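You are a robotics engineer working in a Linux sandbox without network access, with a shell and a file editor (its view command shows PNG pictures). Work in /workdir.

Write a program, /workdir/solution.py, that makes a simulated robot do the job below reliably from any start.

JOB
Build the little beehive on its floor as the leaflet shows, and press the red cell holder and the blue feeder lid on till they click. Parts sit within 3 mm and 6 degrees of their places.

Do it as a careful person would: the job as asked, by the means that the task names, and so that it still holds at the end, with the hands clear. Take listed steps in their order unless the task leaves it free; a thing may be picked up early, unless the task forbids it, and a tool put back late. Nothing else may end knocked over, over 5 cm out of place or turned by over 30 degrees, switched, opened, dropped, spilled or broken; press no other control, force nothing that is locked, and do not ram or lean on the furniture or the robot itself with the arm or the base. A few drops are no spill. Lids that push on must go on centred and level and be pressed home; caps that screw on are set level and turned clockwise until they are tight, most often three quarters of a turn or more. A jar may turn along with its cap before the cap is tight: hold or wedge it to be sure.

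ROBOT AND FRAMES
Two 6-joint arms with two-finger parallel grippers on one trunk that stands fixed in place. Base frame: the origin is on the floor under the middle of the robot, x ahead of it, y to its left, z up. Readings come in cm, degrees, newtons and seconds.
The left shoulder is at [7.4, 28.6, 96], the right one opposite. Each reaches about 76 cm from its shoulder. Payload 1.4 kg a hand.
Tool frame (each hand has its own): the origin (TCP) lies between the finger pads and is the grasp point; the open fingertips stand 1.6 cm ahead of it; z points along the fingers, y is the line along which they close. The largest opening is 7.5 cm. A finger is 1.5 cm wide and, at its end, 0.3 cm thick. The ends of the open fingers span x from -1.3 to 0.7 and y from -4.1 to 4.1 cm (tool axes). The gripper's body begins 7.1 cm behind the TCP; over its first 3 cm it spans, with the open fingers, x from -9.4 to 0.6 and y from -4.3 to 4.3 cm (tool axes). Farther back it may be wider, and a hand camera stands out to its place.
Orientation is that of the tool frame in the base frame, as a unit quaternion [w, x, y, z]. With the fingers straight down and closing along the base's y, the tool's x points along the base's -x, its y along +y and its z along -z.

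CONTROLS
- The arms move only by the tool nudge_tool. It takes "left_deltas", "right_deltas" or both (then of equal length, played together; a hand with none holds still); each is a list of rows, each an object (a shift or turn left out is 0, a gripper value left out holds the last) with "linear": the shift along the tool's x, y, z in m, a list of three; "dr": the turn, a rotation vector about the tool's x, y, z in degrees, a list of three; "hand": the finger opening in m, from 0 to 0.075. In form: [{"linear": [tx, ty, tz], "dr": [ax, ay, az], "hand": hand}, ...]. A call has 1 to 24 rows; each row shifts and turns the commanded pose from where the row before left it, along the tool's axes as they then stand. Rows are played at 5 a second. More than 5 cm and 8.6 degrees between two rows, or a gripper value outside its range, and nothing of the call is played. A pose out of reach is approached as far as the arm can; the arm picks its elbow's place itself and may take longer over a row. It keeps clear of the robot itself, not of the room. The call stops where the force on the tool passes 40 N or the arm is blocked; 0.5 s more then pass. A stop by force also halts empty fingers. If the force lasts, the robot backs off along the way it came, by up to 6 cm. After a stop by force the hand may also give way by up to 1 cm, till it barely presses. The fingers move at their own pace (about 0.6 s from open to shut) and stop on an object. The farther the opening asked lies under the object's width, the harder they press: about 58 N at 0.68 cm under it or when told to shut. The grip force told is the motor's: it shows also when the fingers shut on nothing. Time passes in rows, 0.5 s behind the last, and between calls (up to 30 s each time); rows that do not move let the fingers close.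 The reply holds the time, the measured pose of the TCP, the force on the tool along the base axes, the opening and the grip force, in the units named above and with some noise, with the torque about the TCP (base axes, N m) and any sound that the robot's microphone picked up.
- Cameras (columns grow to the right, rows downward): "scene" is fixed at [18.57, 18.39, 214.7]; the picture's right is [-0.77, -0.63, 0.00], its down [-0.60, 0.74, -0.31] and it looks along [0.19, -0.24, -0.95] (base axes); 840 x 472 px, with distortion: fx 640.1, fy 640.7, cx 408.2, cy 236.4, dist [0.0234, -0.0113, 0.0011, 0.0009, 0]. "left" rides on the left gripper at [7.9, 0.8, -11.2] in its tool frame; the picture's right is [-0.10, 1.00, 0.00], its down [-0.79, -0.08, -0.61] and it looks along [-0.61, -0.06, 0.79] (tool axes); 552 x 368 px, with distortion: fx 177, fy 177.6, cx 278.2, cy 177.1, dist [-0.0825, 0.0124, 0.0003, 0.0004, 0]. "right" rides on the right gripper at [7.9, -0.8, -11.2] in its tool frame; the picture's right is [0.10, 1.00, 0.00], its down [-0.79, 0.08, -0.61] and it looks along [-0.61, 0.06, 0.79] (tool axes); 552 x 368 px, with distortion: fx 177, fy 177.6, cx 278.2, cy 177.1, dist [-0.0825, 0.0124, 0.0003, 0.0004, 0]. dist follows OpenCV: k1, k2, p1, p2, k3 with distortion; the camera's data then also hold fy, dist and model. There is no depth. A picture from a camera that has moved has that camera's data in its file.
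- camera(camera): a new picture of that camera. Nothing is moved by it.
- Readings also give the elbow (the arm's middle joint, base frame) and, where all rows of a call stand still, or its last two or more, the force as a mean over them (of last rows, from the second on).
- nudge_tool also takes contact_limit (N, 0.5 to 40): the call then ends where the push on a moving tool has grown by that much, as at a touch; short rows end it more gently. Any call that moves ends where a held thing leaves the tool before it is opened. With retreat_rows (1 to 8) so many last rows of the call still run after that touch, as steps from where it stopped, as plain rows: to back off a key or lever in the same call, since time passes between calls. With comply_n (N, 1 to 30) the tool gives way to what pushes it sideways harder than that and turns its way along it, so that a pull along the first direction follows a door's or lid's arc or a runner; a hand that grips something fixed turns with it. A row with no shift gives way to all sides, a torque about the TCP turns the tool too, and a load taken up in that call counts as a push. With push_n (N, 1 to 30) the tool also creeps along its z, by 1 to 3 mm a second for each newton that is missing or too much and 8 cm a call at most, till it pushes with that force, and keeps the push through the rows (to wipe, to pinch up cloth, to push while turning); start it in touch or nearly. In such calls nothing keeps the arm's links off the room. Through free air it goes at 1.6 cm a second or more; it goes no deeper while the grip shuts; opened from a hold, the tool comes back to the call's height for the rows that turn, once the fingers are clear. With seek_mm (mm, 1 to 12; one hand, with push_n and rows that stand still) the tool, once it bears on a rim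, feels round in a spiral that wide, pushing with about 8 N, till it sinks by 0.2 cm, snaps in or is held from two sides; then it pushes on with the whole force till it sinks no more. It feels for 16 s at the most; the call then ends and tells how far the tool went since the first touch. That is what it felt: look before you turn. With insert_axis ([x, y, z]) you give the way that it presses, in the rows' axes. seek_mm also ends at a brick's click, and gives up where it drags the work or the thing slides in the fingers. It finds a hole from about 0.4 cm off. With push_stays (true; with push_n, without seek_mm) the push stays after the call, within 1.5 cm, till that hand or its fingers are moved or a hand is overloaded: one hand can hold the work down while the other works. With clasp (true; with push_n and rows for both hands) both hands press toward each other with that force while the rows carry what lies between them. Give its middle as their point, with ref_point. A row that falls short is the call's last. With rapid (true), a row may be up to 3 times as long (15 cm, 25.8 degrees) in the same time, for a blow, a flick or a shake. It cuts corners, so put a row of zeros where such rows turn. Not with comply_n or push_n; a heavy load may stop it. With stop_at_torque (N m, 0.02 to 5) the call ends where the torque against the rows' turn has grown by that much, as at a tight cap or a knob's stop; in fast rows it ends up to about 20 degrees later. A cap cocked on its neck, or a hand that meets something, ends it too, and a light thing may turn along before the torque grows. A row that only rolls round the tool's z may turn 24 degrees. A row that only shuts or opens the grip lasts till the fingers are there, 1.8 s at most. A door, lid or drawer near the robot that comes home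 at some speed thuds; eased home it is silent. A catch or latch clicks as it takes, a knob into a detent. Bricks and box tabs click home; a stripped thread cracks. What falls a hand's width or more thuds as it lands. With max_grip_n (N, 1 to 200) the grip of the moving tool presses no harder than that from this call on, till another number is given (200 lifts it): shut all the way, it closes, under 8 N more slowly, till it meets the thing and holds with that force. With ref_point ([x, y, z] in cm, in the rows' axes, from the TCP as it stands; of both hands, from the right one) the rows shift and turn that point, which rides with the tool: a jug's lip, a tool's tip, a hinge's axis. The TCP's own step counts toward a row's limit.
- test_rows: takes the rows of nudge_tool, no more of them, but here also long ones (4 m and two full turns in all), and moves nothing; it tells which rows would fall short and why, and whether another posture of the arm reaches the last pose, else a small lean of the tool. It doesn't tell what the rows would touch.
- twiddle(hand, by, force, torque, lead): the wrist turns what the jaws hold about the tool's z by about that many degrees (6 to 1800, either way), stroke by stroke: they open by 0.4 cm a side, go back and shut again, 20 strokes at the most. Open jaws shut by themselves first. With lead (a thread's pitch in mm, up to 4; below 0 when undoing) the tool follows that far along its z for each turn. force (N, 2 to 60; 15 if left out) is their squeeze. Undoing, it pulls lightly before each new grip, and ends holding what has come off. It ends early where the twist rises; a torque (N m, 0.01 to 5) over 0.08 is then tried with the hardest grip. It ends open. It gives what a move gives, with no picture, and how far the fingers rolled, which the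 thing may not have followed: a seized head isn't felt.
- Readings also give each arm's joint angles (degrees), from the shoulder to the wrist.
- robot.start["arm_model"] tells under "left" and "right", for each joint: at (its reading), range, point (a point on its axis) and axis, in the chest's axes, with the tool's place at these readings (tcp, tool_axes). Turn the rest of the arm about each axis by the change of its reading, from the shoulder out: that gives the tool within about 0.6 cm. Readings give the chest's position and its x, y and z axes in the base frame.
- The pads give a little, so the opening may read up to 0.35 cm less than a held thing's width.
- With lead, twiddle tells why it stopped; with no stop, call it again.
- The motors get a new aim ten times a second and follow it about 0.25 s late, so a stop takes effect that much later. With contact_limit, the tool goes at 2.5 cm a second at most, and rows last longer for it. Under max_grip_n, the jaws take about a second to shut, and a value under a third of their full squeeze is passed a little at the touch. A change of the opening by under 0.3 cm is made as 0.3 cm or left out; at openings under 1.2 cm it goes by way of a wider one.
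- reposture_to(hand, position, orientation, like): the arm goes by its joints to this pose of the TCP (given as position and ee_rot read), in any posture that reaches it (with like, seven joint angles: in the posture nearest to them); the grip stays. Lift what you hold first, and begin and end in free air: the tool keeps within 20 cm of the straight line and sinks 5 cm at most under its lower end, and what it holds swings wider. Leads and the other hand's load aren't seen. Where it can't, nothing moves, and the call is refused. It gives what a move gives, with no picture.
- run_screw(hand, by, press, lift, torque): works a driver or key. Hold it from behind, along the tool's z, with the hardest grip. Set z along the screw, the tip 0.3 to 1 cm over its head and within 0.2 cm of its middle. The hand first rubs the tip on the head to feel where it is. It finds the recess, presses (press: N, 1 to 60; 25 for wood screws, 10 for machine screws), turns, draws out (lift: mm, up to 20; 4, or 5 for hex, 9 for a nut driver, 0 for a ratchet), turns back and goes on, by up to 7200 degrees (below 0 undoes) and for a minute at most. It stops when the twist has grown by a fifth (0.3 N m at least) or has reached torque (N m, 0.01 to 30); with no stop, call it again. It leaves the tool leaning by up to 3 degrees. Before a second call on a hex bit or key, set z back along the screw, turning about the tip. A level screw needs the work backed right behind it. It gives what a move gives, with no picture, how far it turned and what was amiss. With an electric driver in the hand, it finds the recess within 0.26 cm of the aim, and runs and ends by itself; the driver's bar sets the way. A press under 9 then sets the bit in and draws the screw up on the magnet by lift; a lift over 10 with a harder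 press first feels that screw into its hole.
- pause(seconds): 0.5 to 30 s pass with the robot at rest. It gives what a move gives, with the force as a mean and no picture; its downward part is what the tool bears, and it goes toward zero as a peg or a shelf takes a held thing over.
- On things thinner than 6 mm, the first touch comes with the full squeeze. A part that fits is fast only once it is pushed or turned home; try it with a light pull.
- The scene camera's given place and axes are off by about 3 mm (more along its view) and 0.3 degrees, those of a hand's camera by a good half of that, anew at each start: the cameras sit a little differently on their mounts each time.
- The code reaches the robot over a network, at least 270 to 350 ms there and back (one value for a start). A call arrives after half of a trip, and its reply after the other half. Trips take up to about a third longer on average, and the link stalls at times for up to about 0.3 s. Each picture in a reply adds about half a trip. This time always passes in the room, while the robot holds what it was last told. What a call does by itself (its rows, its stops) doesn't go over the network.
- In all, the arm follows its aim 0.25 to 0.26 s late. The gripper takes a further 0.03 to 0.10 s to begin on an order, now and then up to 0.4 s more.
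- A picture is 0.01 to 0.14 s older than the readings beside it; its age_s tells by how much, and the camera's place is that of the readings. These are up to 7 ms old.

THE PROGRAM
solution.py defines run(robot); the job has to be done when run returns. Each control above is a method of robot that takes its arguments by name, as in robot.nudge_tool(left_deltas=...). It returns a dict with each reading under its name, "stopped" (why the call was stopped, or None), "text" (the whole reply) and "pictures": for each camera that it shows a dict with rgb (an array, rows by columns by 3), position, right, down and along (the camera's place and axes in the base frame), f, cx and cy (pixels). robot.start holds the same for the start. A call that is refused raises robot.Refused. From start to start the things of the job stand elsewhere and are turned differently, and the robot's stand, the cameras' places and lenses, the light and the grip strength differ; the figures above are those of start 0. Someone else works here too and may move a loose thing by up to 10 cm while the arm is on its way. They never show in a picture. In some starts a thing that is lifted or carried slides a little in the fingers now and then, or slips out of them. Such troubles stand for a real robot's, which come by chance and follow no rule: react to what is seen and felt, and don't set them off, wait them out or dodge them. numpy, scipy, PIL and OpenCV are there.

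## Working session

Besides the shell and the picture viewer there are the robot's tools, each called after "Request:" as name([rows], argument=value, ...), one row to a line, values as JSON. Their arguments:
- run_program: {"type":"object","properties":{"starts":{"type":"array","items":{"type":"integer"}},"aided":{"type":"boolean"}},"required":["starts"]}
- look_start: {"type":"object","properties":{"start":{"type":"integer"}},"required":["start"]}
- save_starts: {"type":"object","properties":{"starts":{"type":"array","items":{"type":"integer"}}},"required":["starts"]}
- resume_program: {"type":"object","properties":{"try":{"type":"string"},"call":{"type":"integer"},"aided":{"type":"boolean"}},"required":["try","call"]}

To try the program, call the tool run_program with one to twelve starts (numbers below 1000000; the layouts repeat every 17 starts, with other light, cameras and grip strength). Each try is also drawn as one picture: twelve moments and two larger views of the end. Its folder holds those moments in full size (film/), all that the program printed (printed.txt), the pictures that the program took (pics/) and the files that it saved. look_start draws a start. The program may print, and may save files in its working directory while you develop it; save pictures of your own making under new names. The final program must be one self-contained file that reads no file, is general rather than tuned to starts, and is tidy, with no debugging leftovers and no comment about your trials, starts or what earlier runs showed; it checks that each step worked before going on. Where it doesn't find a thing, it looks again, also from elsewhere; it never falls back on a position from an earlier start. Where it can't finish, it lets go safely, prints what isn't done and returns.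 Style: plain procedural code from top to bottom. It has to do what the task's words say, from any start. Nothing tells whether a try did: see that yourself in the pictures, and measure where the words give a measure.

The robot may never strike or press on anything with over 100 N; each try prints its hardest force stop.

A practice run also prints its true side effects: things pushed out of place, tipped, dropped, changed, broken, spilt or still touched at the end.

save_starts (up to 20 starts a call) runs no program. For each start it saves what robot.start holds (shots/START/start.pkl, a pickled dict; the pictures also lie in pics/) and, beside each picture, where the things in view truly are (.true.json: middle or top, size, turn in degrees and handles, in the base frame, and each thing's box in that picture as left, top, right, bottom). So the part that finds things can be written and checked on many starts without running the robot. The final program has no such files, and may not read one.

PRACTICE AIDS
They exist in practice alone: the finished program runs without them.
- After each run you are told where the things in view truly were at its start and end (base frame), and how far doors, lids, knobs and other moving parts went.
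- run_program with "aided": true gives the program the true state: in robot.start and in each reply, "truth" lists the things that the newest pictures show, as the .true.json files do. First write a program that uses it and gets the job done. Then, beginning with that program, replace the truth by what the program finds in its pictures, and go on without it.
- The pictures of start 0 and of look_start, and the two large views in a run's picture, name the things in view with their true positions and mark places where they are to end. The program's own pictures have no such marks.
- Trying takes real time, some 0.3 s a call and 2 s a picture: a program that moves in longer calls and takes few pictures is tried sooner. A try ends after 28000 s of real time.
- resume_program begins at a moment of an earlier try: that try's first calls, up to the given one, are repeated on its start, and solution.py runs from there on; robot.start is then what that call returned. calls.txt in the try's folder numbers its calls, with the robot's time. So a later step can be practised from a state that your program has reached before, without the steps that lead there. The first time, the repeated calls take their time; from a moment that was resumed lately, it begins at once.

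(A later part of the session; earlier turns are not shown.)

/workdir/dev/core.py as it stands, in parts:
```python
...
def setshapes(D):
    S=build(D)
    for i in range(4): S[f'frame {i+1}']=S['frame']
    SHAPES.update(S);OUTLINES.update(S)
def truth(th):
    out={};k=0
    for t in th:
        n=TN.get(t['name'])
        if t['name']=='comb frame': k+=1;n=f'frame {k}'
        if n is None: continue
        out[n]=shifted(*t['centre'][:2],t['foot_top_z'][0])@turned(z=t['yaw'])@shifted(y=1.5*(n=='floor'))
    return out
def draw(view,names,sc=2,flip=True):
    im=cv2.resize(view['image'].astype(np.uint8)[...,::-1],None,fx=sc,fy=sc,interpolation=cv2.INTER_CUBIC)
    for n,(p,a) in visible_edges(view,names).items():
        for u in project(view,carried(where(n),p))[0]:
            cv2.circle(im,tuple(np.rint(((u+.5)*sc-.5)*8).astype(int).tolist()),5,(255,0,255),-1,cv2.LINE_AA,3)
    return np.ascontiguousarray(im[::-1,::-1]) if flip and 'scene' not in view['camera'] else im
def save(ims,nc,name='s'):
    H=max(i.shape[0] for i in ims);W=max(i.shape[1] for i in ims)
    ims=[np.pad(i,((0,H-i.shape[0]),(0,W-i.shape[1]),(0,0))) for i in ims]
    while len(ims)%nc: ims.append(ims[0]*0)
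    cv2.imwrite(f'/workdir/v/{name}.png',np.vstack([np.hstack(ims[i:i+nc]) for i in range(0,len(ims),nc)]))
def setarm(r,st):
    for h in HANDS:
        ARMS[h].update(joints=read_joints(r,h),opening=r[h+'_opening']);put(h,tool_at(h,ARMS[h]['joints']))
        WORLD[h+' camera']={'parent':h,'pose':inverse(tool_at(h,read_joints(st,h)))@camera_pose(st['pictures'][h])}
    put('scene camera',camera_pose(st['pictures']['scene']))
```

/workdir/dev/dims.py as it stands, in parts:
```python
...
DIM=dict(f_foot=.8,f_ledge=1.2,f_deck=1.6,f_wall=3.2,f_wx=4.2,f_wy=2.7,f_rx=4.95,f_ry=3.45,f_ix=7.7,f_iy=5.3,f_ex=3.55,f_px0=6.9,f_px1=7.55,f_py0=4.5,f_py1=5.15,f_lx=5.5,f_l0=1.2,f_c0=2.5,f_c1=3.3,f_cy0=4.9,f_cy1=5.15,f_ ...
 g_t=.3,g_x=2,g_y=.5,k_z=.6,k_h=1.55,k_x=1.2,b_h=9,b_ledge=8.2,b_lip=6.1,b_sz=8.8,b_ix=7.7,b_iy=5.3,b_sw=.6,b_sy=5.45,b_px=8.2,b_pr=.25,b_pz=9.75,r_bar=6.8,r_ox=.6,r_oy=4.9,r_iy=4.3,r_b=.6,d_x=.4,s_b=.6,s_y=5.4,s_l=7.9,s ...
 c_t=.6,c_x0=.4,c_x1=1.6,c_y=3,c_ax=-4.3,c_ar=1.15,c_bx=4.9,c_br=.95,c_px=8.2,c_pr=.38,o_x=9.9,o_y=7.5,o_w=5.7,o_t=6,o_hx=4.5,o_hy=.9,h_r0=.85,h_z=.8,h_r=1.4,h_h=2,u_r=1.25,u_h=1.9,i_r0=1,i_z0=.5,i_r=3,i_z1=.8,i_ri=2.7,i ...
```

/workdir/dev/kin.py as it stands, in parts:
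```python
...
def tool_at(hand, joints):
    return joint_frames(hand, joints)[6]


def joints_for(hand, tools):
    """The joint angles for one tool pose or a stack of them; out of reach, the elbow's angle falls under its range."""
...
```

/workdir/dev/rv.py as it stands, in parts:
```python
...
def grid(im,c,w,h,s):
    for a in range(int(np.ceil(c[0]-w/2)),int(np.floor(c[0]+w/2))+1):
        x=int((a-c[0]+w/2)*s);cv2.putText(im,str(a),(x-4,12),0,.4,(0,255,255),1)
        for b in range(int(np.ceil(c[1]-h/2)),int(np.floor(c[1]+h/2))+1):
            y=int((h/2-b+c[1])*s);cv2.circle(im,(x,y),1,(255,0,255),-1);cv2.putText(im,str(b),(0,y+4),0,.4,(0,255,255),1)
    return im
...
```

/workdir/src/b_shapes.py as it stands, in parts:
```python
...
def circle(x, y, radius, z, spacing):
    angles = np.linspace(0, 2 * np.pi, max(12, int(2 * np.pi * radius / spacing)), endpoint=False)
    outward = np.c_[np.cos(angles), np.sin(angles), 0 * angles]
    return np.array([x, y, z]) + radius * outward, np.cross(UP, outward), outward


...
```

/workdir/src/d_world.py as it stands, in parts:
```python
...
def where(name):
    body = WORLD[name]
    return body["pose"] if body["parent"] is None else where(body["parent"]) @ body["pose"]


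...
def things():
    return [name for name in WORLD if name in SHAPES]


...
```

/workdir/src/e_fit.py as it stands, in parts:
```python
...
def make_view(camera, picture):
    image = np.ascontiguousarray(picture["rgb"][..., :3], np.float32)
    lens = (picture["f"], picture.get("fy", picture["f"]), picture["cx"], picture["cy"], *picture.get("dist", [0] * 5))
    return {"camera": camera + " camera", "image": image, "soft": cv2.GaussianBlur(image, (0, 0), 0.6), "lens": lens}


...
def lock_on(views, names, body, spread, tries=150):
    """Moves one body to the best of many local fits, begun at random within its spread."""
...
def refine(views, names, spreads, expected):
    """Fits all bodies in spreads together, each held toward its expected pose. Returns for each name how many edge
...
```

```bash
cd /workdir; cat dev/core.py dev/dims.py dev/t.py dev/explib.py dev/sheet.py; cat solution.py
```

```text
import sys,glob,pickle,json,time
sys.path.insert(0,'/workdir/dev')
for f in ('a_geometry','b_shapes','c_arm','d_world','e_fit'): exec(compile(open(f'/workdir/src/{f}.py').read(),f,'exec'))
exec(open('/workdir/dev/dims.py').read())
np.set_printoptions(precision=2,suppress=True,linewidth=170)
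TN={'hive floor':'floor','floor grille':'grille','entrance block':'block','brood box':'box','dummy board':'dummy','crown board':'crown','feeder dish':'dish','feeder cup':'cup','hive roof':'roof','queen cell holder':'holder','feeder lid':'lid','frame stand':'stand'}
SHAPES={};OUTLINES={}
def setshapes(D):
    S=build(D)
    for i in range(4): S[f'frame {i+1}']=S['frame']
    SHAPES.update(S);OUTLINES.update(S)
def truth(th):
    out={};k=0
    for t in th:
        n=TN.get(t['name'])
        if t['name']=='comb frame': k+=1;n=f'frame {k}'
        if n is None: continue
        out[n]=shifted(*t['centre'][:2],t['foot_top_z'][0])@turned(z=t['yaw'])@shifted(y=1.5*(n=='floor'))
    return out
def draw(view,names,sc=2,flip=True):
    im=cv2.resize(view['image'].astype(np.uint8)[...,::-1],None,fx=sc,fy=sc,interpolation=cv2.INTER_CUBIC)
    for n,(p,a) in visible_edges(view,names).items():
        for u in project(view,carried(where(n),p))[0]:
            cv2.circle(im,tuple(np.rint(((u+.5)*sc-.5)*8).astype(int).tolist()),5,(255,0,255),-1,cv2.LINE_AA,3)
    return np.ascontiguousarray(im[::-1,::-1]) if flip and 'scene' not in view['camera'] else im
def save(ims,nc,name='s'):
    H=max(i.shape[0] for i in ims);W=max(i.shape[1] for i in ims)
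    ims=[np.pad(i,((0,H-i.shape[0]),(0,W-i.shape[1]),(0,0))) for i in ims]
    while len(ims)%nc: ims.append(ims[0]*0)
    cv2.imwrite(f'/workdir/v/{name}.png',np.vstack([np.hstack(ims[i:i+nc]) for i in range(0,len(ims),nc)]))
def setarm(r,st):
    for h in HANDS:
        ARMS[h].update(joints=read_joints(r,h),opening=r[h+'_opening']);put(h,tool_at(h,ARMS[h]['joints']))
        WORLD[h+' camera']={'parent':h,'pose':inverse(tool_at(h,read_joints(st,h)))@camera_pose(st['pictures'][h])}
    put('scene camera',camera_pose(st['pictures']['scene']))
def build(D):
    g=lambda k:D[k]
    S={}
    def m(b,a): return mirrored(tuple(b),a)
    f0,f1,f2,f3=g('f_foot'),g('f_ledge'),g('f_deck'),g('f_wall')
    wx,wy,rx,ry,ix,iy,ex=g('f_wx'),g('f_wy'),g('f_rx'),g('f_ry'),g('f_ix'),g('f_iy'),g('f_ex')
    S['floor']=make_shape(m((wx,8.9,-6.5,6.5,f0,f1),'x')+m((-wx,wx,wy,6.5,f0,f1),'y')+m((rx,8.9,-6.5,6.5,f1,f2),'x')+m((-rx,rx,ry,6.5,f1,f2),'y')
        +m((ix,8.9,-6.5,6.5,f2,f3),'x')+[(-ix,ix,iy,6.5,f2,f3)]+m((ex,ix,-6.5,-iy,f2,f3),'x')
        +m((g('f_px0'),g('f_px1'),g('f_py0'),g('f_py1'),f2,3.9),'xy')+[(-g('f_lx'),g('f_lx'),-9.5,-6.5,g('f_l0'),f2)]+m((7.5,8.9,-6.5,6.5,0,f0),'x')
        +m((g('f_c0'),g('f_c1'),-g('f_cy1'),-g('f_cy0'),f2,g('f_cz')),'x')+m((g('f_c0'),g('f_c1'),-g('f_cy3'),-g('f_cy2'),f2,g('f_cz')),'x'))
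    S['grille']=make_shape([(-4.8,4.8,-3.3,3.3,0,g('g_t')),(-g('g_x'),g('g_x'),-g('g_y'),g('g_y'),g('g_t'),1.6)])
    S['block']=make_shape([(-3.4,3.4,-.6,.6,g('k_z'),g('k_h'))]+m((g('k_x'),3.4,-.6,.6,0,g('k_z')),'x'))
    h,l,ly,sz=g('b_h'),g('b_ledge'),g('b_lip'),g('b_sz');bx,by,sw=g('b_ix'),g('b_iy'),g('b_sw');sy=g('b_sy')
    S['box']=make_shape(m((bx,8.9,-6.5,6.5,0,h),'x')+m((-bx,bx,by,6.5,0,l),'y')+m((-bx,bx,ly,6.5,l,h),'y')+m((1.5-sw,1.5+sw,sy,ly,l,sz),'xy')+m((4.5-sw,4.5+sw,sy,ly,l,sz),'xy')+m((7.5-sw,7.5,sy,ly,l,sz),'xy'),[(s*g('b_px'),0,0,g('b_pr'),h,g('b_pz')) for s in(-1,1)])
    t=g('r_bar');ox,oy,iy_=g('r_ox'),g('r_oy'),g('r_iy')
    S['frame']=make_shape([(-.8,.8,-6,6,t,7.6),(-ox,ox,-iy_,iy_,0,g('r_b')),(-.2,.2,-iy_,iy_,g('r_b'),t)]+m((-ox,ox,iy_,oy,0,t),'y'))
    S['dummy']=make_shape([(-.8,.8,-6,6,t,7.6),(-g('d_x'),g('d_x'),-oy,oy,0,t)])
    S['stand']=make_shape([(-8.5,8.5,-6.3,6.3,0,g('s_b'))]+m((-8.5,8.5,g('s_y'),6.3,g('s_b'),g('s_l')),'y')+sum([m((a,b,g('s_y'),6.3,g('s_l'),g('s_h')),'xy') for a,b in((1.7-g('s_w'),1.7+g('s_w')),(5.1-g('s_w'),5.1+g('s_w')),(8.5-g('s_w'),8.5))],[]))
    c=g('c_t')
    S['crown']=make_shape([(-8.9,8.9,-6.5,6.5,0,c),(g('c_x0'),g('c_x1'),-g('c_y'),g('c_y'),c,2.4)],holes=[(g('c_ax'),0,g('c_ar'),c),(g('c_bx'),0,g('c_br'),c),(g('c_px'),0,g('c_pr'),c),(-g('c_px'),0,g('c_pr'),c)])
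    S['roof']=make_shape([(-g('o_x'),g('o_x'),-g('o_y'),g('o_y'),0,g('o_w')),(-10,10,-7.6,7.6,g('o_w'),g('o_t')),(-g('o_hx'),g('o_hx'),-g('o_hy'),g('o_hy'),g('o_t'),7.8)])
    S['holder']=make_shape(tubes=[(0,0,0,g('h_r0'),0,g('h_z')),(0,0,0,g('h_r'),g('h_z'),g('h_h'))])
    S['cup']=make_shape(tubes=[(0,0,0,g('u_r'),0,g('u_h'))])
    S['dish']=make_shape(tubes=[(0,0,0,g('i_r0'),0,g('i_z0')),(0,0,0,g('i_r'),g('i_z0'),g('i_z1')),(0,0,g('i_ri'),g('i_r'),g('i_z1'),g('i_h')),(0,0,0,g('i_pr'),g('i_z1'),g('i_pz'))])
    S['lid']=make_shape(tubes=[(0,0,0,g('l_r0'),0,g('l_z0')),(0,0,0,g('l_r'),g('l_z0'),g('l_z1')),(0,0,0,g('l_kr'),g('l_z1'),g('l_h'))])
    return S
DIM=dict(f_foot=.8,f_ledge=1.2,f_deck=1.6,f_wall=3.2,f_wx=4.2,f_wy=2.7,f_rx=4.95,f_ry=3.45,f_ix=7.7,f_iy=5.3,f_ex=3.55,f_px0=6.9,f_px1=7.55,f_py0=4.5,f_py1=5.15,f_lx=5.5,f_l0=1.2,f_c0=2.5,f_c1=3.3,f_cy0=4.9,f_cy1=5.15,f_cy2=6.65,f_cy3=6.9,f_cz=1.9,
 g_t=.3,g_x=2,g_y=.5,k_z=.6,k_h=1.55,k_x=1.2,b_h=9,b_ledge=8.2,b_lip=6.1,b_sz=8.8,b_ix=7.7,b_iy=5.3,b_sw=.6,b_sy=5.45,b_px=8.2,b_pr=.25,b_pz=9.75,r_bar=6.8,r_ox=.6,r_oy=4.9,r_iy=4.3,r_b=.6,d_x=.4,s_b=.6,s_y=5.4,s_l=7.9,s_h=8.2,s_w=.6,
 c_t=.6,c_x0=.4,c_x1=1.6,c_y=3,c_ax=-4.3,c_ar=1.15,c_bx=4.9,c_br=.95,c_px=8.2,c_pr=.38,o_x=9.9,o_y=7.5,o_w=5.7,o_t=6,o_hx=4.5,o_hy=.9,h_r0=.85,h_z=.8,h_r=1.4,h_h=2,u_r=1.25,u_h=1.9,i_r0=1,i_z0=.5,i_r=3,i_z1=.8,i_ri=2.7,i_h=3,i_pr=.6,i_pz=2,l_r0=2.6,l_z0=.3,l_r=3,l_z1=.6,l_kr=.7,l_h=1.8)
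from core import *
setshapes(DIM)
st=pickle.load(open('shots/3/start.pkl','rb'))
for n,T in truth(json.load(open('shots/3/pics/000_scene.true.json'))['things']).items(): put(n,T)
log=pickle.load(open('runs/004_start3/log.pkl','rb'));BA=pickle.load(open('dev/ba2.pkl','rb'))
ims=[];out={}
for i,(n,h,r,p) in enumerate(log[:-1]):
    if i<5: continue
    setarm(r,st);v=make_view(h,p['pictures'][h]);R0=where(h)
    put(h,BA[i]@inverse(WORLD[h+' camera']['pose']));E0=where(h)
    t=time.time();sp=np.array([.4,.4,.4,1,1,1])
    lock_on([v],things(),h,sp);t1=time.time()
    s=refine([v],things(),{h:sp},{h:E0})
    print(i,h,round(t1-t,2),round(time.time()-t1,2),step_between(E0,where(h)),joints_for(h,where(h))-ARMS[h]['joints'],round(sum(a*b for a,b in s.values())/sum(a for a,b in s.values()),2))
    out[i]=where(h)
    if i in (14,24,29,38): ims.append(draw(v,things(),1.6))
save(ims,2);pickle.dump(out,open('dev/p4.pkl','wb'))
import numpy as np, pickle, time
from scipy.spatial.transform import Rotation as Ro
np.set_printoptions(precision=2,suppress=True,linewidth=150)
def rot(ax,deg):
    v=np.zeros(3);v['xyz'.index(ax)]=np.radians(deg);return Ro.from_rotvec(v).as_matrix()
def pose(R=np.eye(3),p=(0,0,0)):
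    T=np.eye(4);T[:3,:3]=R;T[:3,3]=p;return T
def inv(T): return pose(T[:3,:3].T,-T[:3,:3].T@T[:3,3])
def read(r,h):
    w,x,y,z=r[h+'_ee_rot'];return pose(Ro.from_quat([x,y,z,w]).as_matrix(),r[h+'_position'])
def quat(R):
    x,y,z,w=Ro.from_matrix(R).as_quat();return [w,x,y,z]
DOWN=np.diag([-1.,1,-1])
def tool(p,yaw=0,pitch=0,roll=0):
    return pose(rot('z',yaw)@rot('y',-pitch)@DOWN@rot('z',roll),p)
def ik(h,T):
    s=1 if h=='right' else -1
    W=T[:3,3]-4.4*T[:3,0]-16.63*T[:3,2]-np.array([6,-30*s,96])
    a1=np.degrees(np.arctan2(W[1],W[0]));M=rot('z',-a1)@T[:3,:3]
    ph=np.degrees(np.arctan2(M[0,2],M[2,2]))%360;a6=np.degrees(np.arcsin(-M[1,2]));a7=np.degrees(np.arctan2(M[1,0],M[1,1]))
    r=np.hypot(W[0],W[1])-2-7.4*np.sin(np.radians(ph));z=W[2]-7.4*np.cos(np.radians(ph))
    d=np.hypot(r,z);L1,L2=26.4,25.22
    if d>L1+L2: return None
    b=np.degrees(np.arccos((d*d-L1*L1-L2*L2)/(2*L1*L2)))
    q2=np.degrees(np.arctan2(r,z)-np.arctan2(L2*np.sin(np.radians(b)),L1+L2*np.cos(np.radians(b))));q4=b+13.76
    q=np.array([s*a1,q2,0,q4,ph-q2-q4,90+s*a6,s*a7])
    if abs(q[4])>88 or abs(q[6])>118 or q[3]>175 or q[1]>118 or abs(q[5]-90)>88: return None
    return q
def rows_to(A,B,step=3.,turn=7.,hand=None):
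    rv=Ro.from_matrix(A[:3,:3].T@B[:3,:3]).as_rotvec();d=B[:3,3]-A[:3,3]
    n=max(1,int(np.ceil(max(np.linalg.norm(d)/step,np.degrees(np.linalg.norm(rv))/turn))))
    out=[];R=A[:3,:3]
    for i in range(n):
        row={'linear':list(R.T@d/n/100),'dr':list(np.degrees(rv)/n)}
        if hand is not None: row['hand']=hand/100
        out.append(row);R=R@Ro.from_rotvec(rv/n).as_matrix()
    return out
def diff(A,B):
    return B[:3,3]-A[:3,3], np.degrees(Ro.from_matrix(B[:3,:3]@A[:3,:3].T).as_rotvec())
import sys,pickle,numpy as np,cv2
log=pickle.load(open(sys.argv[1],'rb'));sc=float(sys.argv[2]);nc=int(sys.argv[3]);ids=list(map(int,sys.argv[4:]))
ims=[]
for i in ids:
    n,h,r,p=log[i];im=np.ascontiguousarray(p['pictures'][h]['rgb'][::-1,::-1,::-1])
    im=cv2.resize(im,None,fx=sc,fy=sc,interpolation=cv2.INTER_CUBIC);cv2.putText(im,str(i),(5,20),0,.7,(0,255,255),2);ims.append(im)
while len(ims)%nc: ims.append(ims[0]*0)
cv2.imwrite('/workdir/v/s.png',np.vstack([np.hstack(ims[i:i+nc]) for i in range(0,len(ims),nc)]))
"""Builds the little beehive as its leaflet shows.

Every part has a shape model whose edges are fitted to the cameras' pictures. The fits tell where the parts are, where
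the hands truly are and how a part sits in the fingers; the hands are steered by them. Lengths are in cm, angles in
degrees, poses are 4 x 4 matrices, and a part's origin is the middle of its underside.
"""
import itertools

import cv2
import numpy as np
from scipy.spatial import ConvexHull
from scipy.spatial.transform import Rotation

# ---------------------------------------------------------------------------------------------------------- geometry

UP = np.array([0.0, 0.0, 1.0])


def pose(place=(0, 0, 0), axes=np.eye(3)):
    out = np.eye(4)
    out[:3, :3], out[:3, 3] = axes, place
    return out


def turned(x=0.0, y=0.0, z=0.0):
    """The pose that turns by the rotation vector (x, y, z)."""
    return pose(axes=cv2.Rodrigues(np.radians([float(x), float(y), float(z)]))[0])


def shifted(x=0.0, y=0.0, z=0.0):
    return pose((x, y, z))


def stepped(step):
    """The pose of a step: three shifts and a rotation vector."""
    return shifted(*step[:3]) @ turned(*step[3:])


def inverse(frame):
    return pose(-frame[:3, :3].T @ frame[:3, 3], frame[:3, :3].T)


def step_between(first, second):
    """The step, in the first pose's axes, that leads to the second."""
    change = inverse(first) @ second
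    return np.r_[change[:3, 3], Rotation.from_matrix(change[:3, :3]).as_rotvec(degrees=True)]


def between(first, second, share):
    return first @ stepped(step_between(first, second) * share)


def carried(frame, points):
    return points @ frame[:3, :3].T + frame[:3, 3]


def into(frame, points):
    return (points - frame[:3, 3]) @ frame[:3, :3]


def length(vectors):
    return np.sqrt(np.sum(np.square(vectors), axis=-1))


def unit(vectors):
    return vectors / (length(vectors)[..., None] + 1e-12)


def yaw_of(frame):
    return np.degrees(np.arctan2(frame[1, 0] - frame[0, 1], frame[0, 0] + frame[1, 1]))


def tilt_of(frame):
    return np.degrees(np.arccos(np.clip(frame[2, 2], -1, 1)))


def wrapped(angle, period=360.0):
    return (angle + period / 2) % period - period / 2


# --------------------------------------------------------------------------------------------------------------- arms
# Joint angles are counted here as: swing, shoulder, elbow, wrist pitch, wrist yaw, roll; the same way on both arms.

HANDS = ("left", "right")
ARM_FOOT = {"left": np.array([6.0, 30.0, 96.0]), "right": np.array([6.0, -30.0, 96.0])}
LINKS = np.array([[0, 0, 0], [2, 0, 0], [0, 0, 26.4], [-6, 0, 24.5], [0, 0, 7.4], [0, 0, 0], [4.4, 0, 16.63]])
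JOINT_AXES = np.eye(3)[[2, 1, 1, 1, 0, 2]]
JOINT_LOW = np.array([-140.0, -88.0, 14.0, -88.0, -88.0, -118.0])
JOINT_HIGH = np.array([140.0, 118.0, 175.0, 88.0, 88.0, 118.0])


def joint_frames(hand, joints):
    """The frames of the six joints and, last, of the tool."""
    frames = [pose(ARM_FOOT[hand])]
    for link, axis, angle in zip(LINKS, JOINT_AXES, joints):
        frames.append(frames[-1] @ shifted(*link) @ turned(*axis * angle))
    return frames[1:] + [frames[-1] @ shifted(*LINKS[6])]


def tool_at(hand, joints):
    return joint_frames(hand, joints)[6]


def joints_for(hand, tools):
    """The joint angles for one tool pose or a stack of them; out of reach, the elbow's angle falls under its range."""
    axes = tools[..., :3, :3]
    wrist = tools[..., :3, 3] - axes @ LINKS[6] - ARM_FOOT[hand]
    swing = np.arctan2(wrist[..., 1], wrist[..., 0])
    cos, sin = np.cos(swing)[..., None], np.sin(swing)[..., None]
    outward, sideways = cos * axes[..., 0, :] + sin * axes[..., 1, :], cos * axes[..., 1, :] - sin * axes[..., 0, :]
    pitch = np.arctan2(outward[..., 2], axes[..., 2, 2]) % (2 * np.pi)
    out = length(wrist[..., :2]) - LINKS[1, 0] - LINKS[4, 2] * np.sin(pitch)
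    up = wrist[..., 2] - LINKS[4, 2] * np.cos(pitch)
    upper, fore = length(LINKS[2:4])
    cos_bend = (out ** 2 + up ** 2 - upper ** 2 - fore ** 2) / (2 * upper * fore)
    bend = np.arccos(np.clip(cos_bend, -1, 1)) - np.maximum(cos_bend - 1, 0)
    shoulder = np.arctan2(out, up) - np.arctan2(fore * np.sin(bend), upper + fore * np.cos(bend))
    elbow = bend - np.arctan2(LINKS[3, 0], LINKS[3, 2])
    yaw, roll = np.arcsin(np.clip(-sideways[..., 2], -1, 1)), np.arctan2(sideways[..., 0], sideways[..., 1])
    return np.degrees(np.stack([swing, shoulder, elbow, pitch - shoulder - elbow, yaw, roll], axis=-1))


def jacobian(hand, joints):
    """The tool's shift and turn, in the base's axes, for a degree of each joint."""
    frames = joint_frames(hand, joints)
    axes = np.array([frame[:3, :3] @ axis for frame, axis in zip(frames, JOINT_AXES)])
    levers = frames[6][:3, 3] - np.array([frame[:3, 3] for frame in frames[:6]])
    return np.vstack([np.radians(np.cross(axes, levers)).T, axes.T])


def read_tool(reply, hand):
    return pose(reply[hand + "_position"], Rotation.from_quat(np.roll(reply[hand + "_ee_rot"], -1)).as_matrix())


def read_joints(reply, hand):
    """The joint angles, from their own coarse readings and the finer reading of the tool's position."""
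    side = 1 if hand == "right" else -1
    joints = (np.delete(reply[hand + "_joint angles"], 2) - [0, 0, 0, 0, 90, 0]) * [side, 1, 1, 1, side, side]
    chest = pose(reply["chest position"], np.transpose(reply["chest axes"])) @ shifted(z=-ARM_FOOT[hand][2])
    missing = into(chest, np.array(reply[hand + "_position"])) - tool_at(hand, joints)[:3, 3]
    rates = jacobian(hand, joints)[:3]
    return joints + rates.T @ np.linalg.solve(rates @ rates.T + 0.03 * np.eye(3), missing)


def row_between(first, second):
    step = step_between(first, second)
    return {"linear": (step[:3] / 100).tolist(), "dr": step[3:].tolist()}


def tool_pose(place, heading=0.0, pitch=0.0, roll=0.0):
    """The tool with its fingers down, then pitched toward the heading and rolled about the fingers."""
    return shifted(*place) @ turned(z=heading) @ turned(y=180 - pitch) @ turned(z=roll)
import pickle
np.set_printoptions(precision=2,suppress=True,linewidth=150)
def run(robot):
    C={h:read_tool(robot.start,h) for h in HANDS};log=[];fr=[]
    def go(h,B,hand=None,pause=True):
        q0,q1=joints_for(h,C[h]),joints_for(h,B)
        if (q1<JOINT_LOW).any() or (q1>JOINT_HIGH).any(): print('no ik',h,B[:3,3],q1);return
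        s=step_between(C[h],B);n=int(max(1,np.ceil(max(length(s[:3])/3,length(s[3:])/6))))
        P=[between(C[h],B,i/n) for i in range(n+1)];rows=[row_between(a,b) for a,b in zip(P,P[1:])]
        if hand is not None: rows[0]['hand']=hand/100;rows+=[{},{},{}]
        while rows:
            r=robot.nudge_tool(**{h+'_deltas':rows[:24]});rows=rows[24:]
            if r['stopped']: print(r['stopped'])
        C[h]=B
        fr.append((h,q1,read_joints(r,h),r[h+'_contact_force'],r['t']))
        return r
    def shot(h,name=''):
        r=robot.pause(seconds=0.5);p=robot.camera(camera=h);log.append((name,h,r,p))
    go('left',tool_pose([30,35,100]))
    for k,B in enumerate([tool_pose([51,-5,84],25,12),tool_pose([46,-8,88],-35,5)]):
        go('right',B);q0=joints_for('right',B)
        amp=np.array([1,-1,1,1,1.5,2.5])
        for i,a in enumerate(list(np.arange(0,2.01,.2))+list(np.arange(1.8,-2.01,-.2))+list(np.arange(-1.8,1.01,.2))):
            go('right',tool_at('right',q0+a*amp))
            if i%5==0: shot('right','sweep')
    go('right',tool_pose([45,-20,100],10,10))
    for o in (7.5,4,1.5,0):
        go('right',C['right'],o);shot('right','open');go('left',C['left'],o);shot('left','open')
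    go('right',tool_pose([42,-12,100],0,0),7.5)
    go('left',tool_pose([40,18,108],-80,10),0);shot('left','grip')
    go('left',tool_pose([42,8,116],-80,10),0);shot('left','grip')
    go('right',tool_pose([42,-12,100],80,0),7.5);shot('left','grip')
    go('left',tool_pose([40,18,108],-80,10),0);shot('left','grip')
    go('right',tool_pose([42,-14,100],-80,0),7.5);shot('left','grip');shot('scene')
    pickle.dump(log,open('log.pkl','wb'));pickle.dump(fr,open('fr.pkl','wb'))
```

View /workdir/start0/pics/000_scene.png

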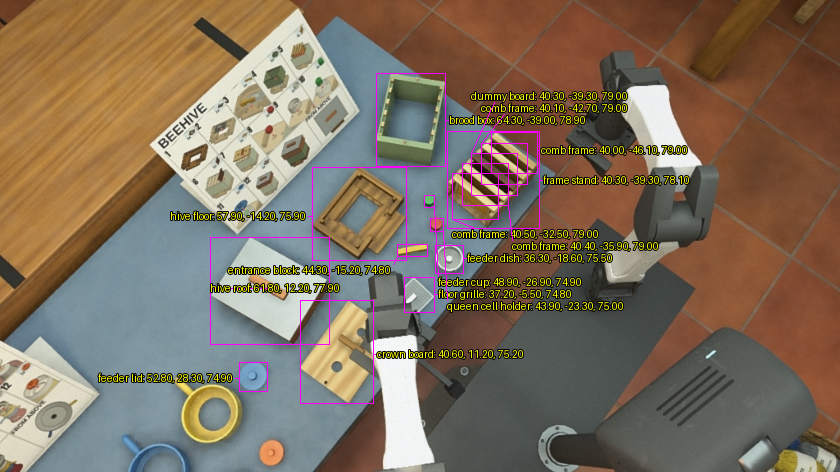

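```bash
cd /workdir; python dev/sheet.py runs/004_start3/log.pkl 1.5 2 1 3 14 24 29 38
```

```text
(no output)
```

View /workdir/v/s.png

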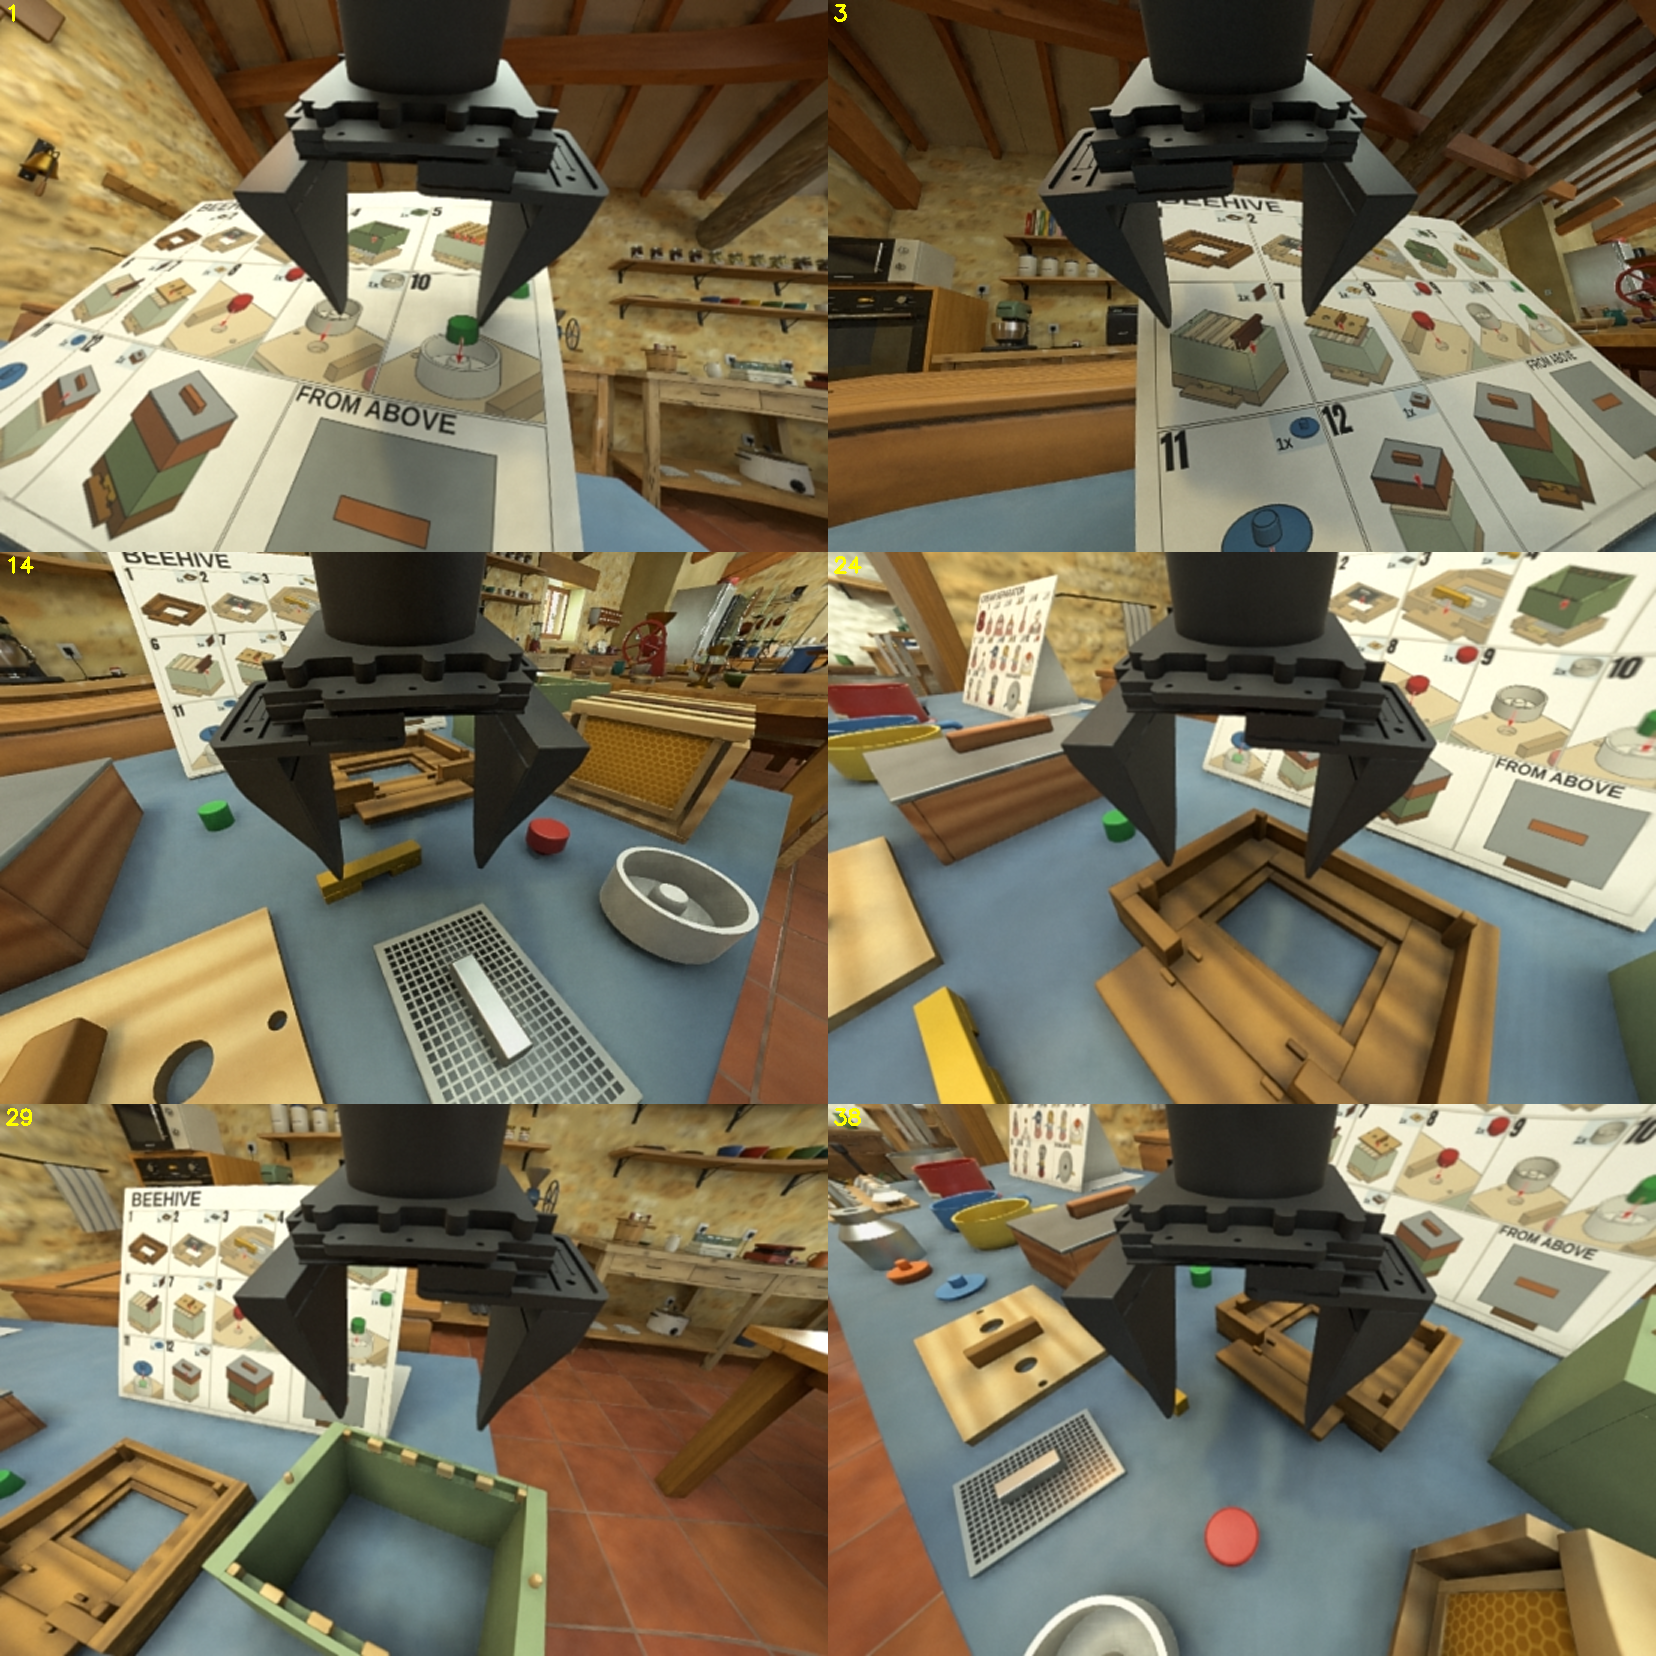

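```bash
cd /workdir; cat > dev/t.py <<'EOF'
from core import *
setshapes(DIM)
st=pickle.load(open('shots/3/start.pkl','rb'))
for n,T in truth(json.load(open('shots/3/pics/000_scene.true.json'))['things']).items(): put(n,T)
log=pickle.load(open('runs/006_start3/log.pkl','rb'));fr=pickle.load(open('runs/006_start3/fr.pkl','rb'))
off=np.array([.7,-2,3,-2.4,.9,-1.1]);out={}
ims=[]
for i,(n,h,r,p) in enumerate(log[:20]):
    setarm(r,st);v=make_view(h,p['pictures'][h]);R0=where(h)
    put(h,tool_at(h,ARMS[h]['joints']+off));E0=where(h)
    sp=np.array([.8,.8,.8,2,2,2])
    for k in range(2): lock_on([v],things(),h,sp/(1+k))
    for k in range(3): s=refine([v],things(),{h:sp},{h:E0})
    off=joints_for(h,where(h))-ARMS[h]['joints']
    f=[x for x in fr if x[4]<r['t']][-1]
    print(i,'cmd',f[1],'c-r',f[1]-ARMS[h]['joints'],'t-r',off,'dp',where(h)[:3,3]-R0[:3,3],round(sum(a*b for a,b in s.values())/sum(a for a,b in s.values()),2))
    out[i]=where(h)
    if i in (0,6,10,16): ims.append(draw(v,things(),1.6))
save(ims,2);pickle.dump(out,open('dev/p6.pkl','wb'))
EOF
python dev/t.py
```

```text
0 cmd [28.99 63.22 39.34 65.46  0.83  3.9 ] c-r [ 0.51  1.31 -0.87  0.46  0.42 -0.3 ] t-r [ 1.   -4.03  7.06 -4.74  2.   -0.83] dp [-0.3   0.13  0.32] 0.66
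1 cmd [29.99 62.22 40.34 66.46  2.33  6.4 ] c-r [ 0.39  0.32  0.34 -0.04  0.63  0.8 ] t-r [ 0.86 -2.98  5.35 -3.81  1.51 -1.22] dp [-0.16  0.17  0.18] 0.63
2 cmd [30.99 61.22 41.34 67.46  3.83  8.9 ] c-r [ 0.47 -0.47  0.62  0.32  0.83  1.  ] t-r [ 0.82 -2.95  5.48 -3.92  1.44 -1.2 ] dp [-0.19  0.14  0.09] 0.6
3 cmd [29.99 62.22 40.34 66.46  2.33  6.4 ] c-r [-0.2   0.31  0.03 -0.85 -0.48 -0.8 ] t-r [ 1.19 -4.11  7.66 -5.34  1.68 -0.93] dp [-0.42  0.32  0.1 ] 0.59
4 cmd [28.99 63.22 39.34 65.46  0.83  3.9 ] c-r [-0.35  1.04 -0.07 -0.37 -0.59 -0.69] t-r [ 1.18 -3.15  5.67 -3.98  1.64 -1.11] dp [-0.31  0.39  0.19] 0.64
5 cmd [27.99 64.22 38.34 64.46 -0.67  1.4 ] c-r [-0.3   0.59  0.74 -0.72 -0.37 -0.6 ] t-r [ 1.28 -4.14  7.3  -4.78  2.06 -0.89] dp [-0.41  0.34  0.34] 0.66
6 cmd [26.99 65.22 37.34 63.46 -2.17 -1.1 ] c-r [-0.22  0.94  0.15 -0.75 -0.37 -0.7 ] t-r [ 1.18 -4.52  8.08 -5.27  1.96 -0.95] dp [-0.41  0.28  0.33] 0.67
7 cmd [27.99 64.22 38.34 64.46 -0.67  1.4 ] c-r [ 0.29  0.11 -0.1   0.41  0.63  0.7 ] t-r [ 0.88 -4.19  7.45 -5.    1.84 -1.03] dp [-0.24  0.08  0.31] 0.66
8 cmd [28.99 63.22 39.34 65.46  0.83  3.9 ] c-r [ 0.26 -0.87  1.33 -0.56  0.44  0.5 ] t-r [ 0.98 -4.17  7.47 -4.98  1.97 -0.94] dp [-0.28  0.12  0.28] 0.64
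9 cmd [29.99 62.22 40.34 66.46  2.33  6.4 ] c-r [ 0.29 -1.5   0.04  0.58  0.43  0.6 ] t-r [ 0.98 -3.67  6.67 -4.54  1.87 -0.95] dp [-0.29  0.13  0.19] 0.63
10 cmd [25.6  47.68 59.34 70.52  4.35 60.51] c-r [-0.31 -1.76  0.57  0.11  0.46  0.71] t-r [ 1.04 -1.13  1.86 -1.69  0.95 -0.92] dp [-0.29  0.43  0.01] 0.71
11 cmd [26.6  46.68 60.34 71.52  5.85 63.01] c-r [ 0.32 -1.91  0.89 -0.05  0.75  0.92] t-r [ 0.68 -1.21  1.99 -1.86  0.86 -0.89] dp [-0.14  0.21  0.01] 0.71
12 cmd [27.6  45.68 61.34 72.52  7.35 65.51] c-r [ 0.29 -1.7   0.72  0.18  0.96  0.81] t-r [ 0.75 -1.06  1.66 -1.61  0.87 -0.79] dp [-0.15  0.26  0.03] 0.74
13 cmd [26.6  46.68 60.34 71.52  5.85 63.01] c-r [-0.4  -0.78 -0.09 -0.77 -0.35 -0.69] t-r [ 1.05 -1.21  1.85 -1.68  1.05 -0.72] dp [-0.26  0.41  0.06] 0.72
14 cmd [25.6  47.68 59.34 70.52  4.35 60.51] c-r [-0.57  0.16 -0.17 -0.98 -0.56 -0.79] t-r [ 1.04 -1.33  2.02 -1.75  1.08 -0.75] dp [-0.28  0.39  0.08] 0.72
15 cmd [24.6  48.68 58.34 69.52  2.85 58.01] c-r [-0.4   0.69  0.25 -0.87 -0.34 -0.49] t-r [ 1.04 -1.48  2.24 -1.88  1.1  -0.8 ] dp [-0.29  0.39  0.11] 0.69
16 cmd [23.6  49.68 57.34 68.52  1.35 55.51] c-r [-0.38  1.33 -0.59 -0.35 -0.45 -0.68] t-r [ 0.98 -1.42  2.08 -1.75  1.08 -0.83] dp [-0.27  0.37  0.13] 0.69
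17 cmd [24.6  48.68 58.34 69.52  2.85 58.01] c-r [0.2  0.22 0.33 0.38 0.56 0.71] t-r [ 0.64 -1.41  2.1  -1.8   0.9  -0.86] dp [-0.15  0.17  0.13] 0.68
18 cmd [25.6  47.68 59.34 70.52  4.35 60.51] c-r [ 0.31 -0.65  0.43  0.32  0.65  0.71] t-r [ 0.7  -1.15  1.74 -1.57  0.91 -0.86] dp [-0.15  0.21  0.07] 0.7
19 cmd [26.6  46.68 60.34 71.52  5.85 63.01] c-r [ 0.29 -1.48  0.34  0.1   0.66  0.61] t-r [ 0.73 -1.2   1.92 -1.78  0.91 -0.84] dp [-0.15  0.23  0.03] 0.71
```

```bash
cd /workdir; cat > dev/t.py <<'EOF'
from core import *
fr=pickle.load(open('runs/006_start3/fr.pkl','rb'))
import matplotlib; matplotlib.use('Agg'); import matplotlib.pyplot as plt
fig,ax=plt.subplots(2,6,figsize=(18,7))
for k,(a,b) in enumerate(((1,48),(49,96))):
    c=np.array([f[1] for f in fr[a:b]]);r=np.array([f[2] for f in fr[a:b]])
    for j in range(6): ax[k,j].plot(c[:,j],'k.-');ax[k,j].plot(r[:,j],'r.-');ax[k,j].grid()
plt.tight_layout();plt.savefig('v/s.png',dpi=80)
EOF
python dev/t.py 2>&1 | tail -3
```

```text
    import matplotlib; matplotlib.use('Agg'); import matplotlib.pyplot as plt
    ^^^^^^^^^^^^^^^^^
ModuleNotFoundError: No module named 'matplotlib'
```

View /workdir/v/s.png

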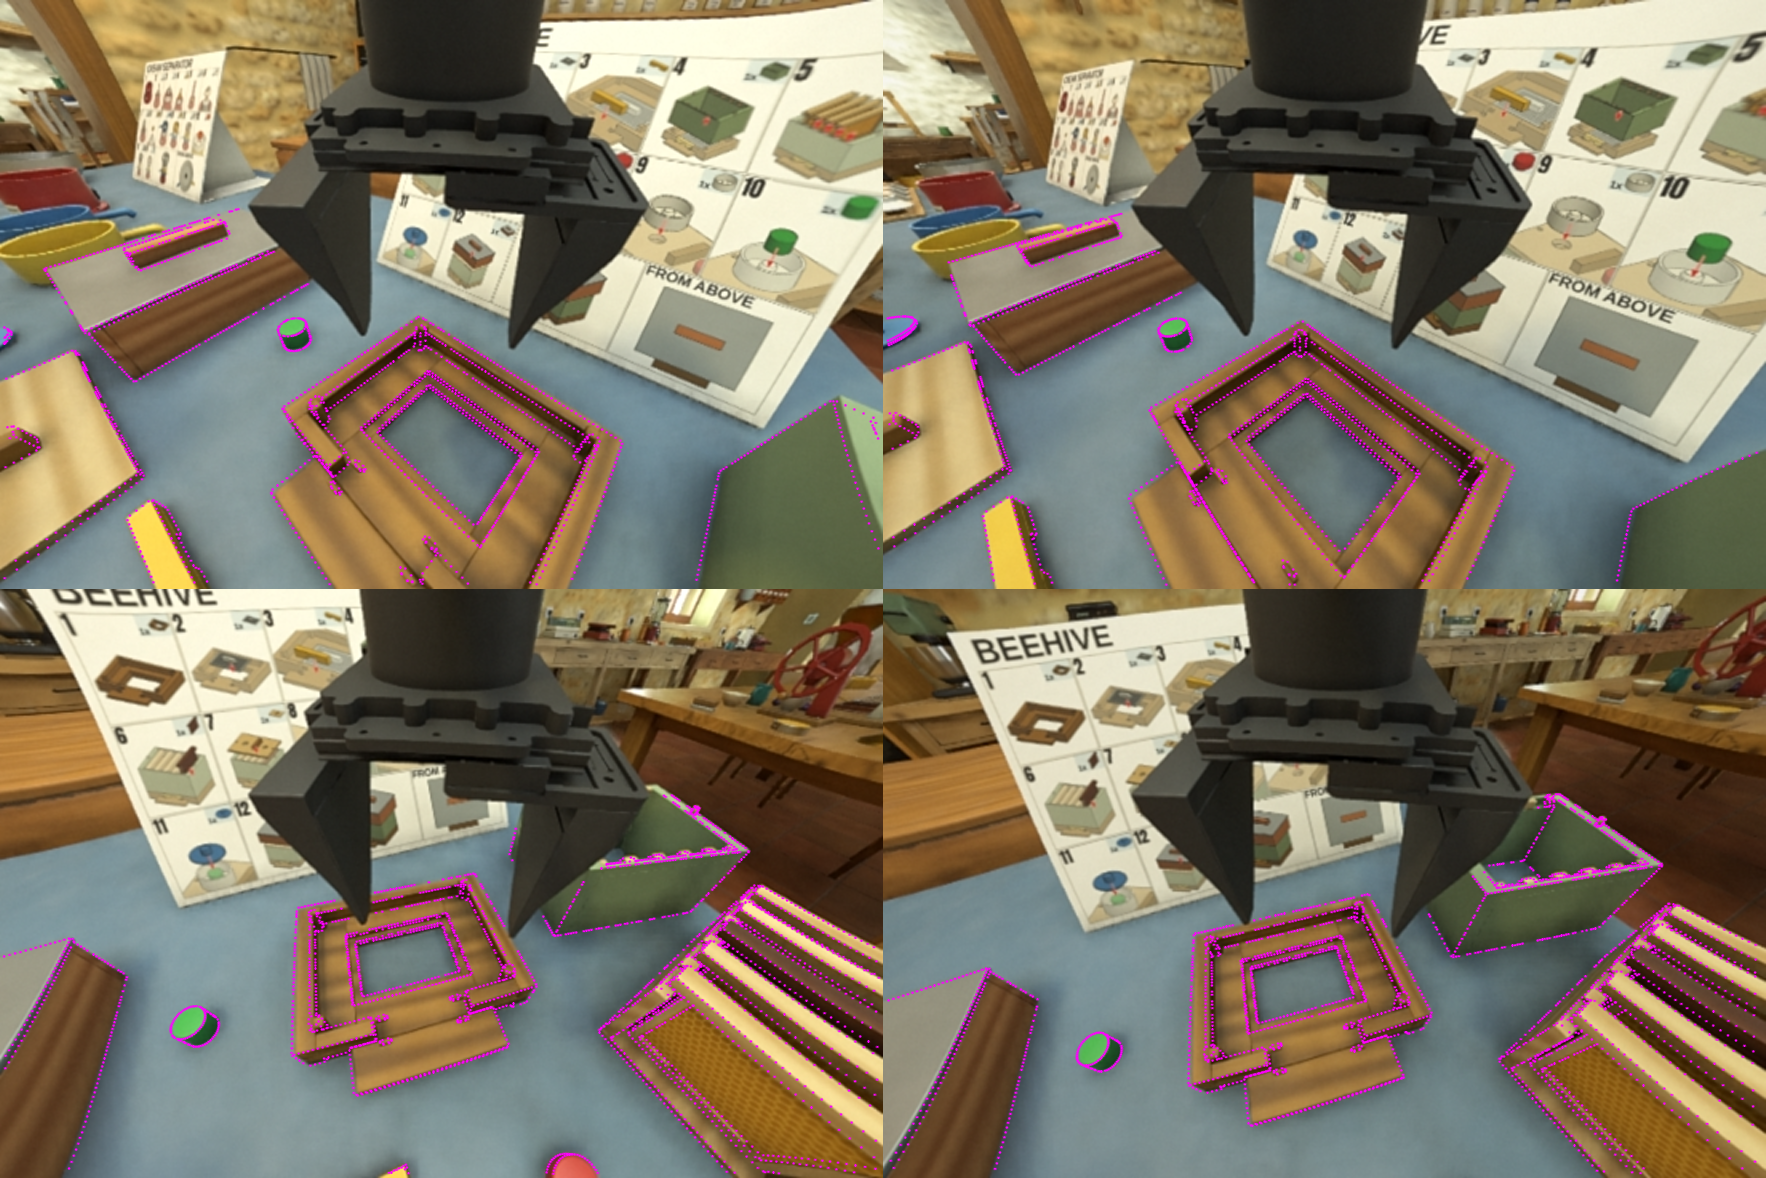

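```bash
cd /workdir; cat >> dev/core.py <<'EOF'
def plot(series,title='',W=300,H=220):
    im=np.full((H,W,3),255,np.uint8);lo=min(np.min(s) for s in series);hi=max(np.max(s) for s in series)+1e-6;n=max(len(s) for s in series)
    for s,c in zip(series,[(0,0,0),(0,0,255),(255,0,0),(0,160,0),(200,0,200),(0,140,255)]):
        P=np.c_[10+np.arange(len(s))*(W-20)/max(1,n-1),H-10-(np.array(s)-lo)/(hi-lo)*(H-35)].astype(np.int32)
        cv2.polylines(im,[P],False,c,1,cv2.LINE_AA)
        for p in P: cv2.circle(im,tuple(p.tolist()),1,c,-1)
    cv2.putText(im,f'{title} {lo:.2f}..{hi:.2f}',(5,15),0,.45,(0,0,0),1);cv2.rectangle(im,(0,0),(W-1,H-1),(128,128,128));return im
EOF
cat > dev/t.py <<'EOF'
from core import *
fr=pickle.load(open('runs/006_start3/fr.pkl','rb'))
ims=[]
for k,(a,b) in enumerate(((1,48),(48,96))):
    c=np.array([f[1] for f in fr[a:b]]);r=np.array([f[2] for f in fr[a:b]])
    for j in range(6): ims.append(plot([c[:,j],r[:,j]],str(j)))
save(ims,6)
EOF
python dev/t.py 2>&1 | tail -3
```

```text
(no output)
```

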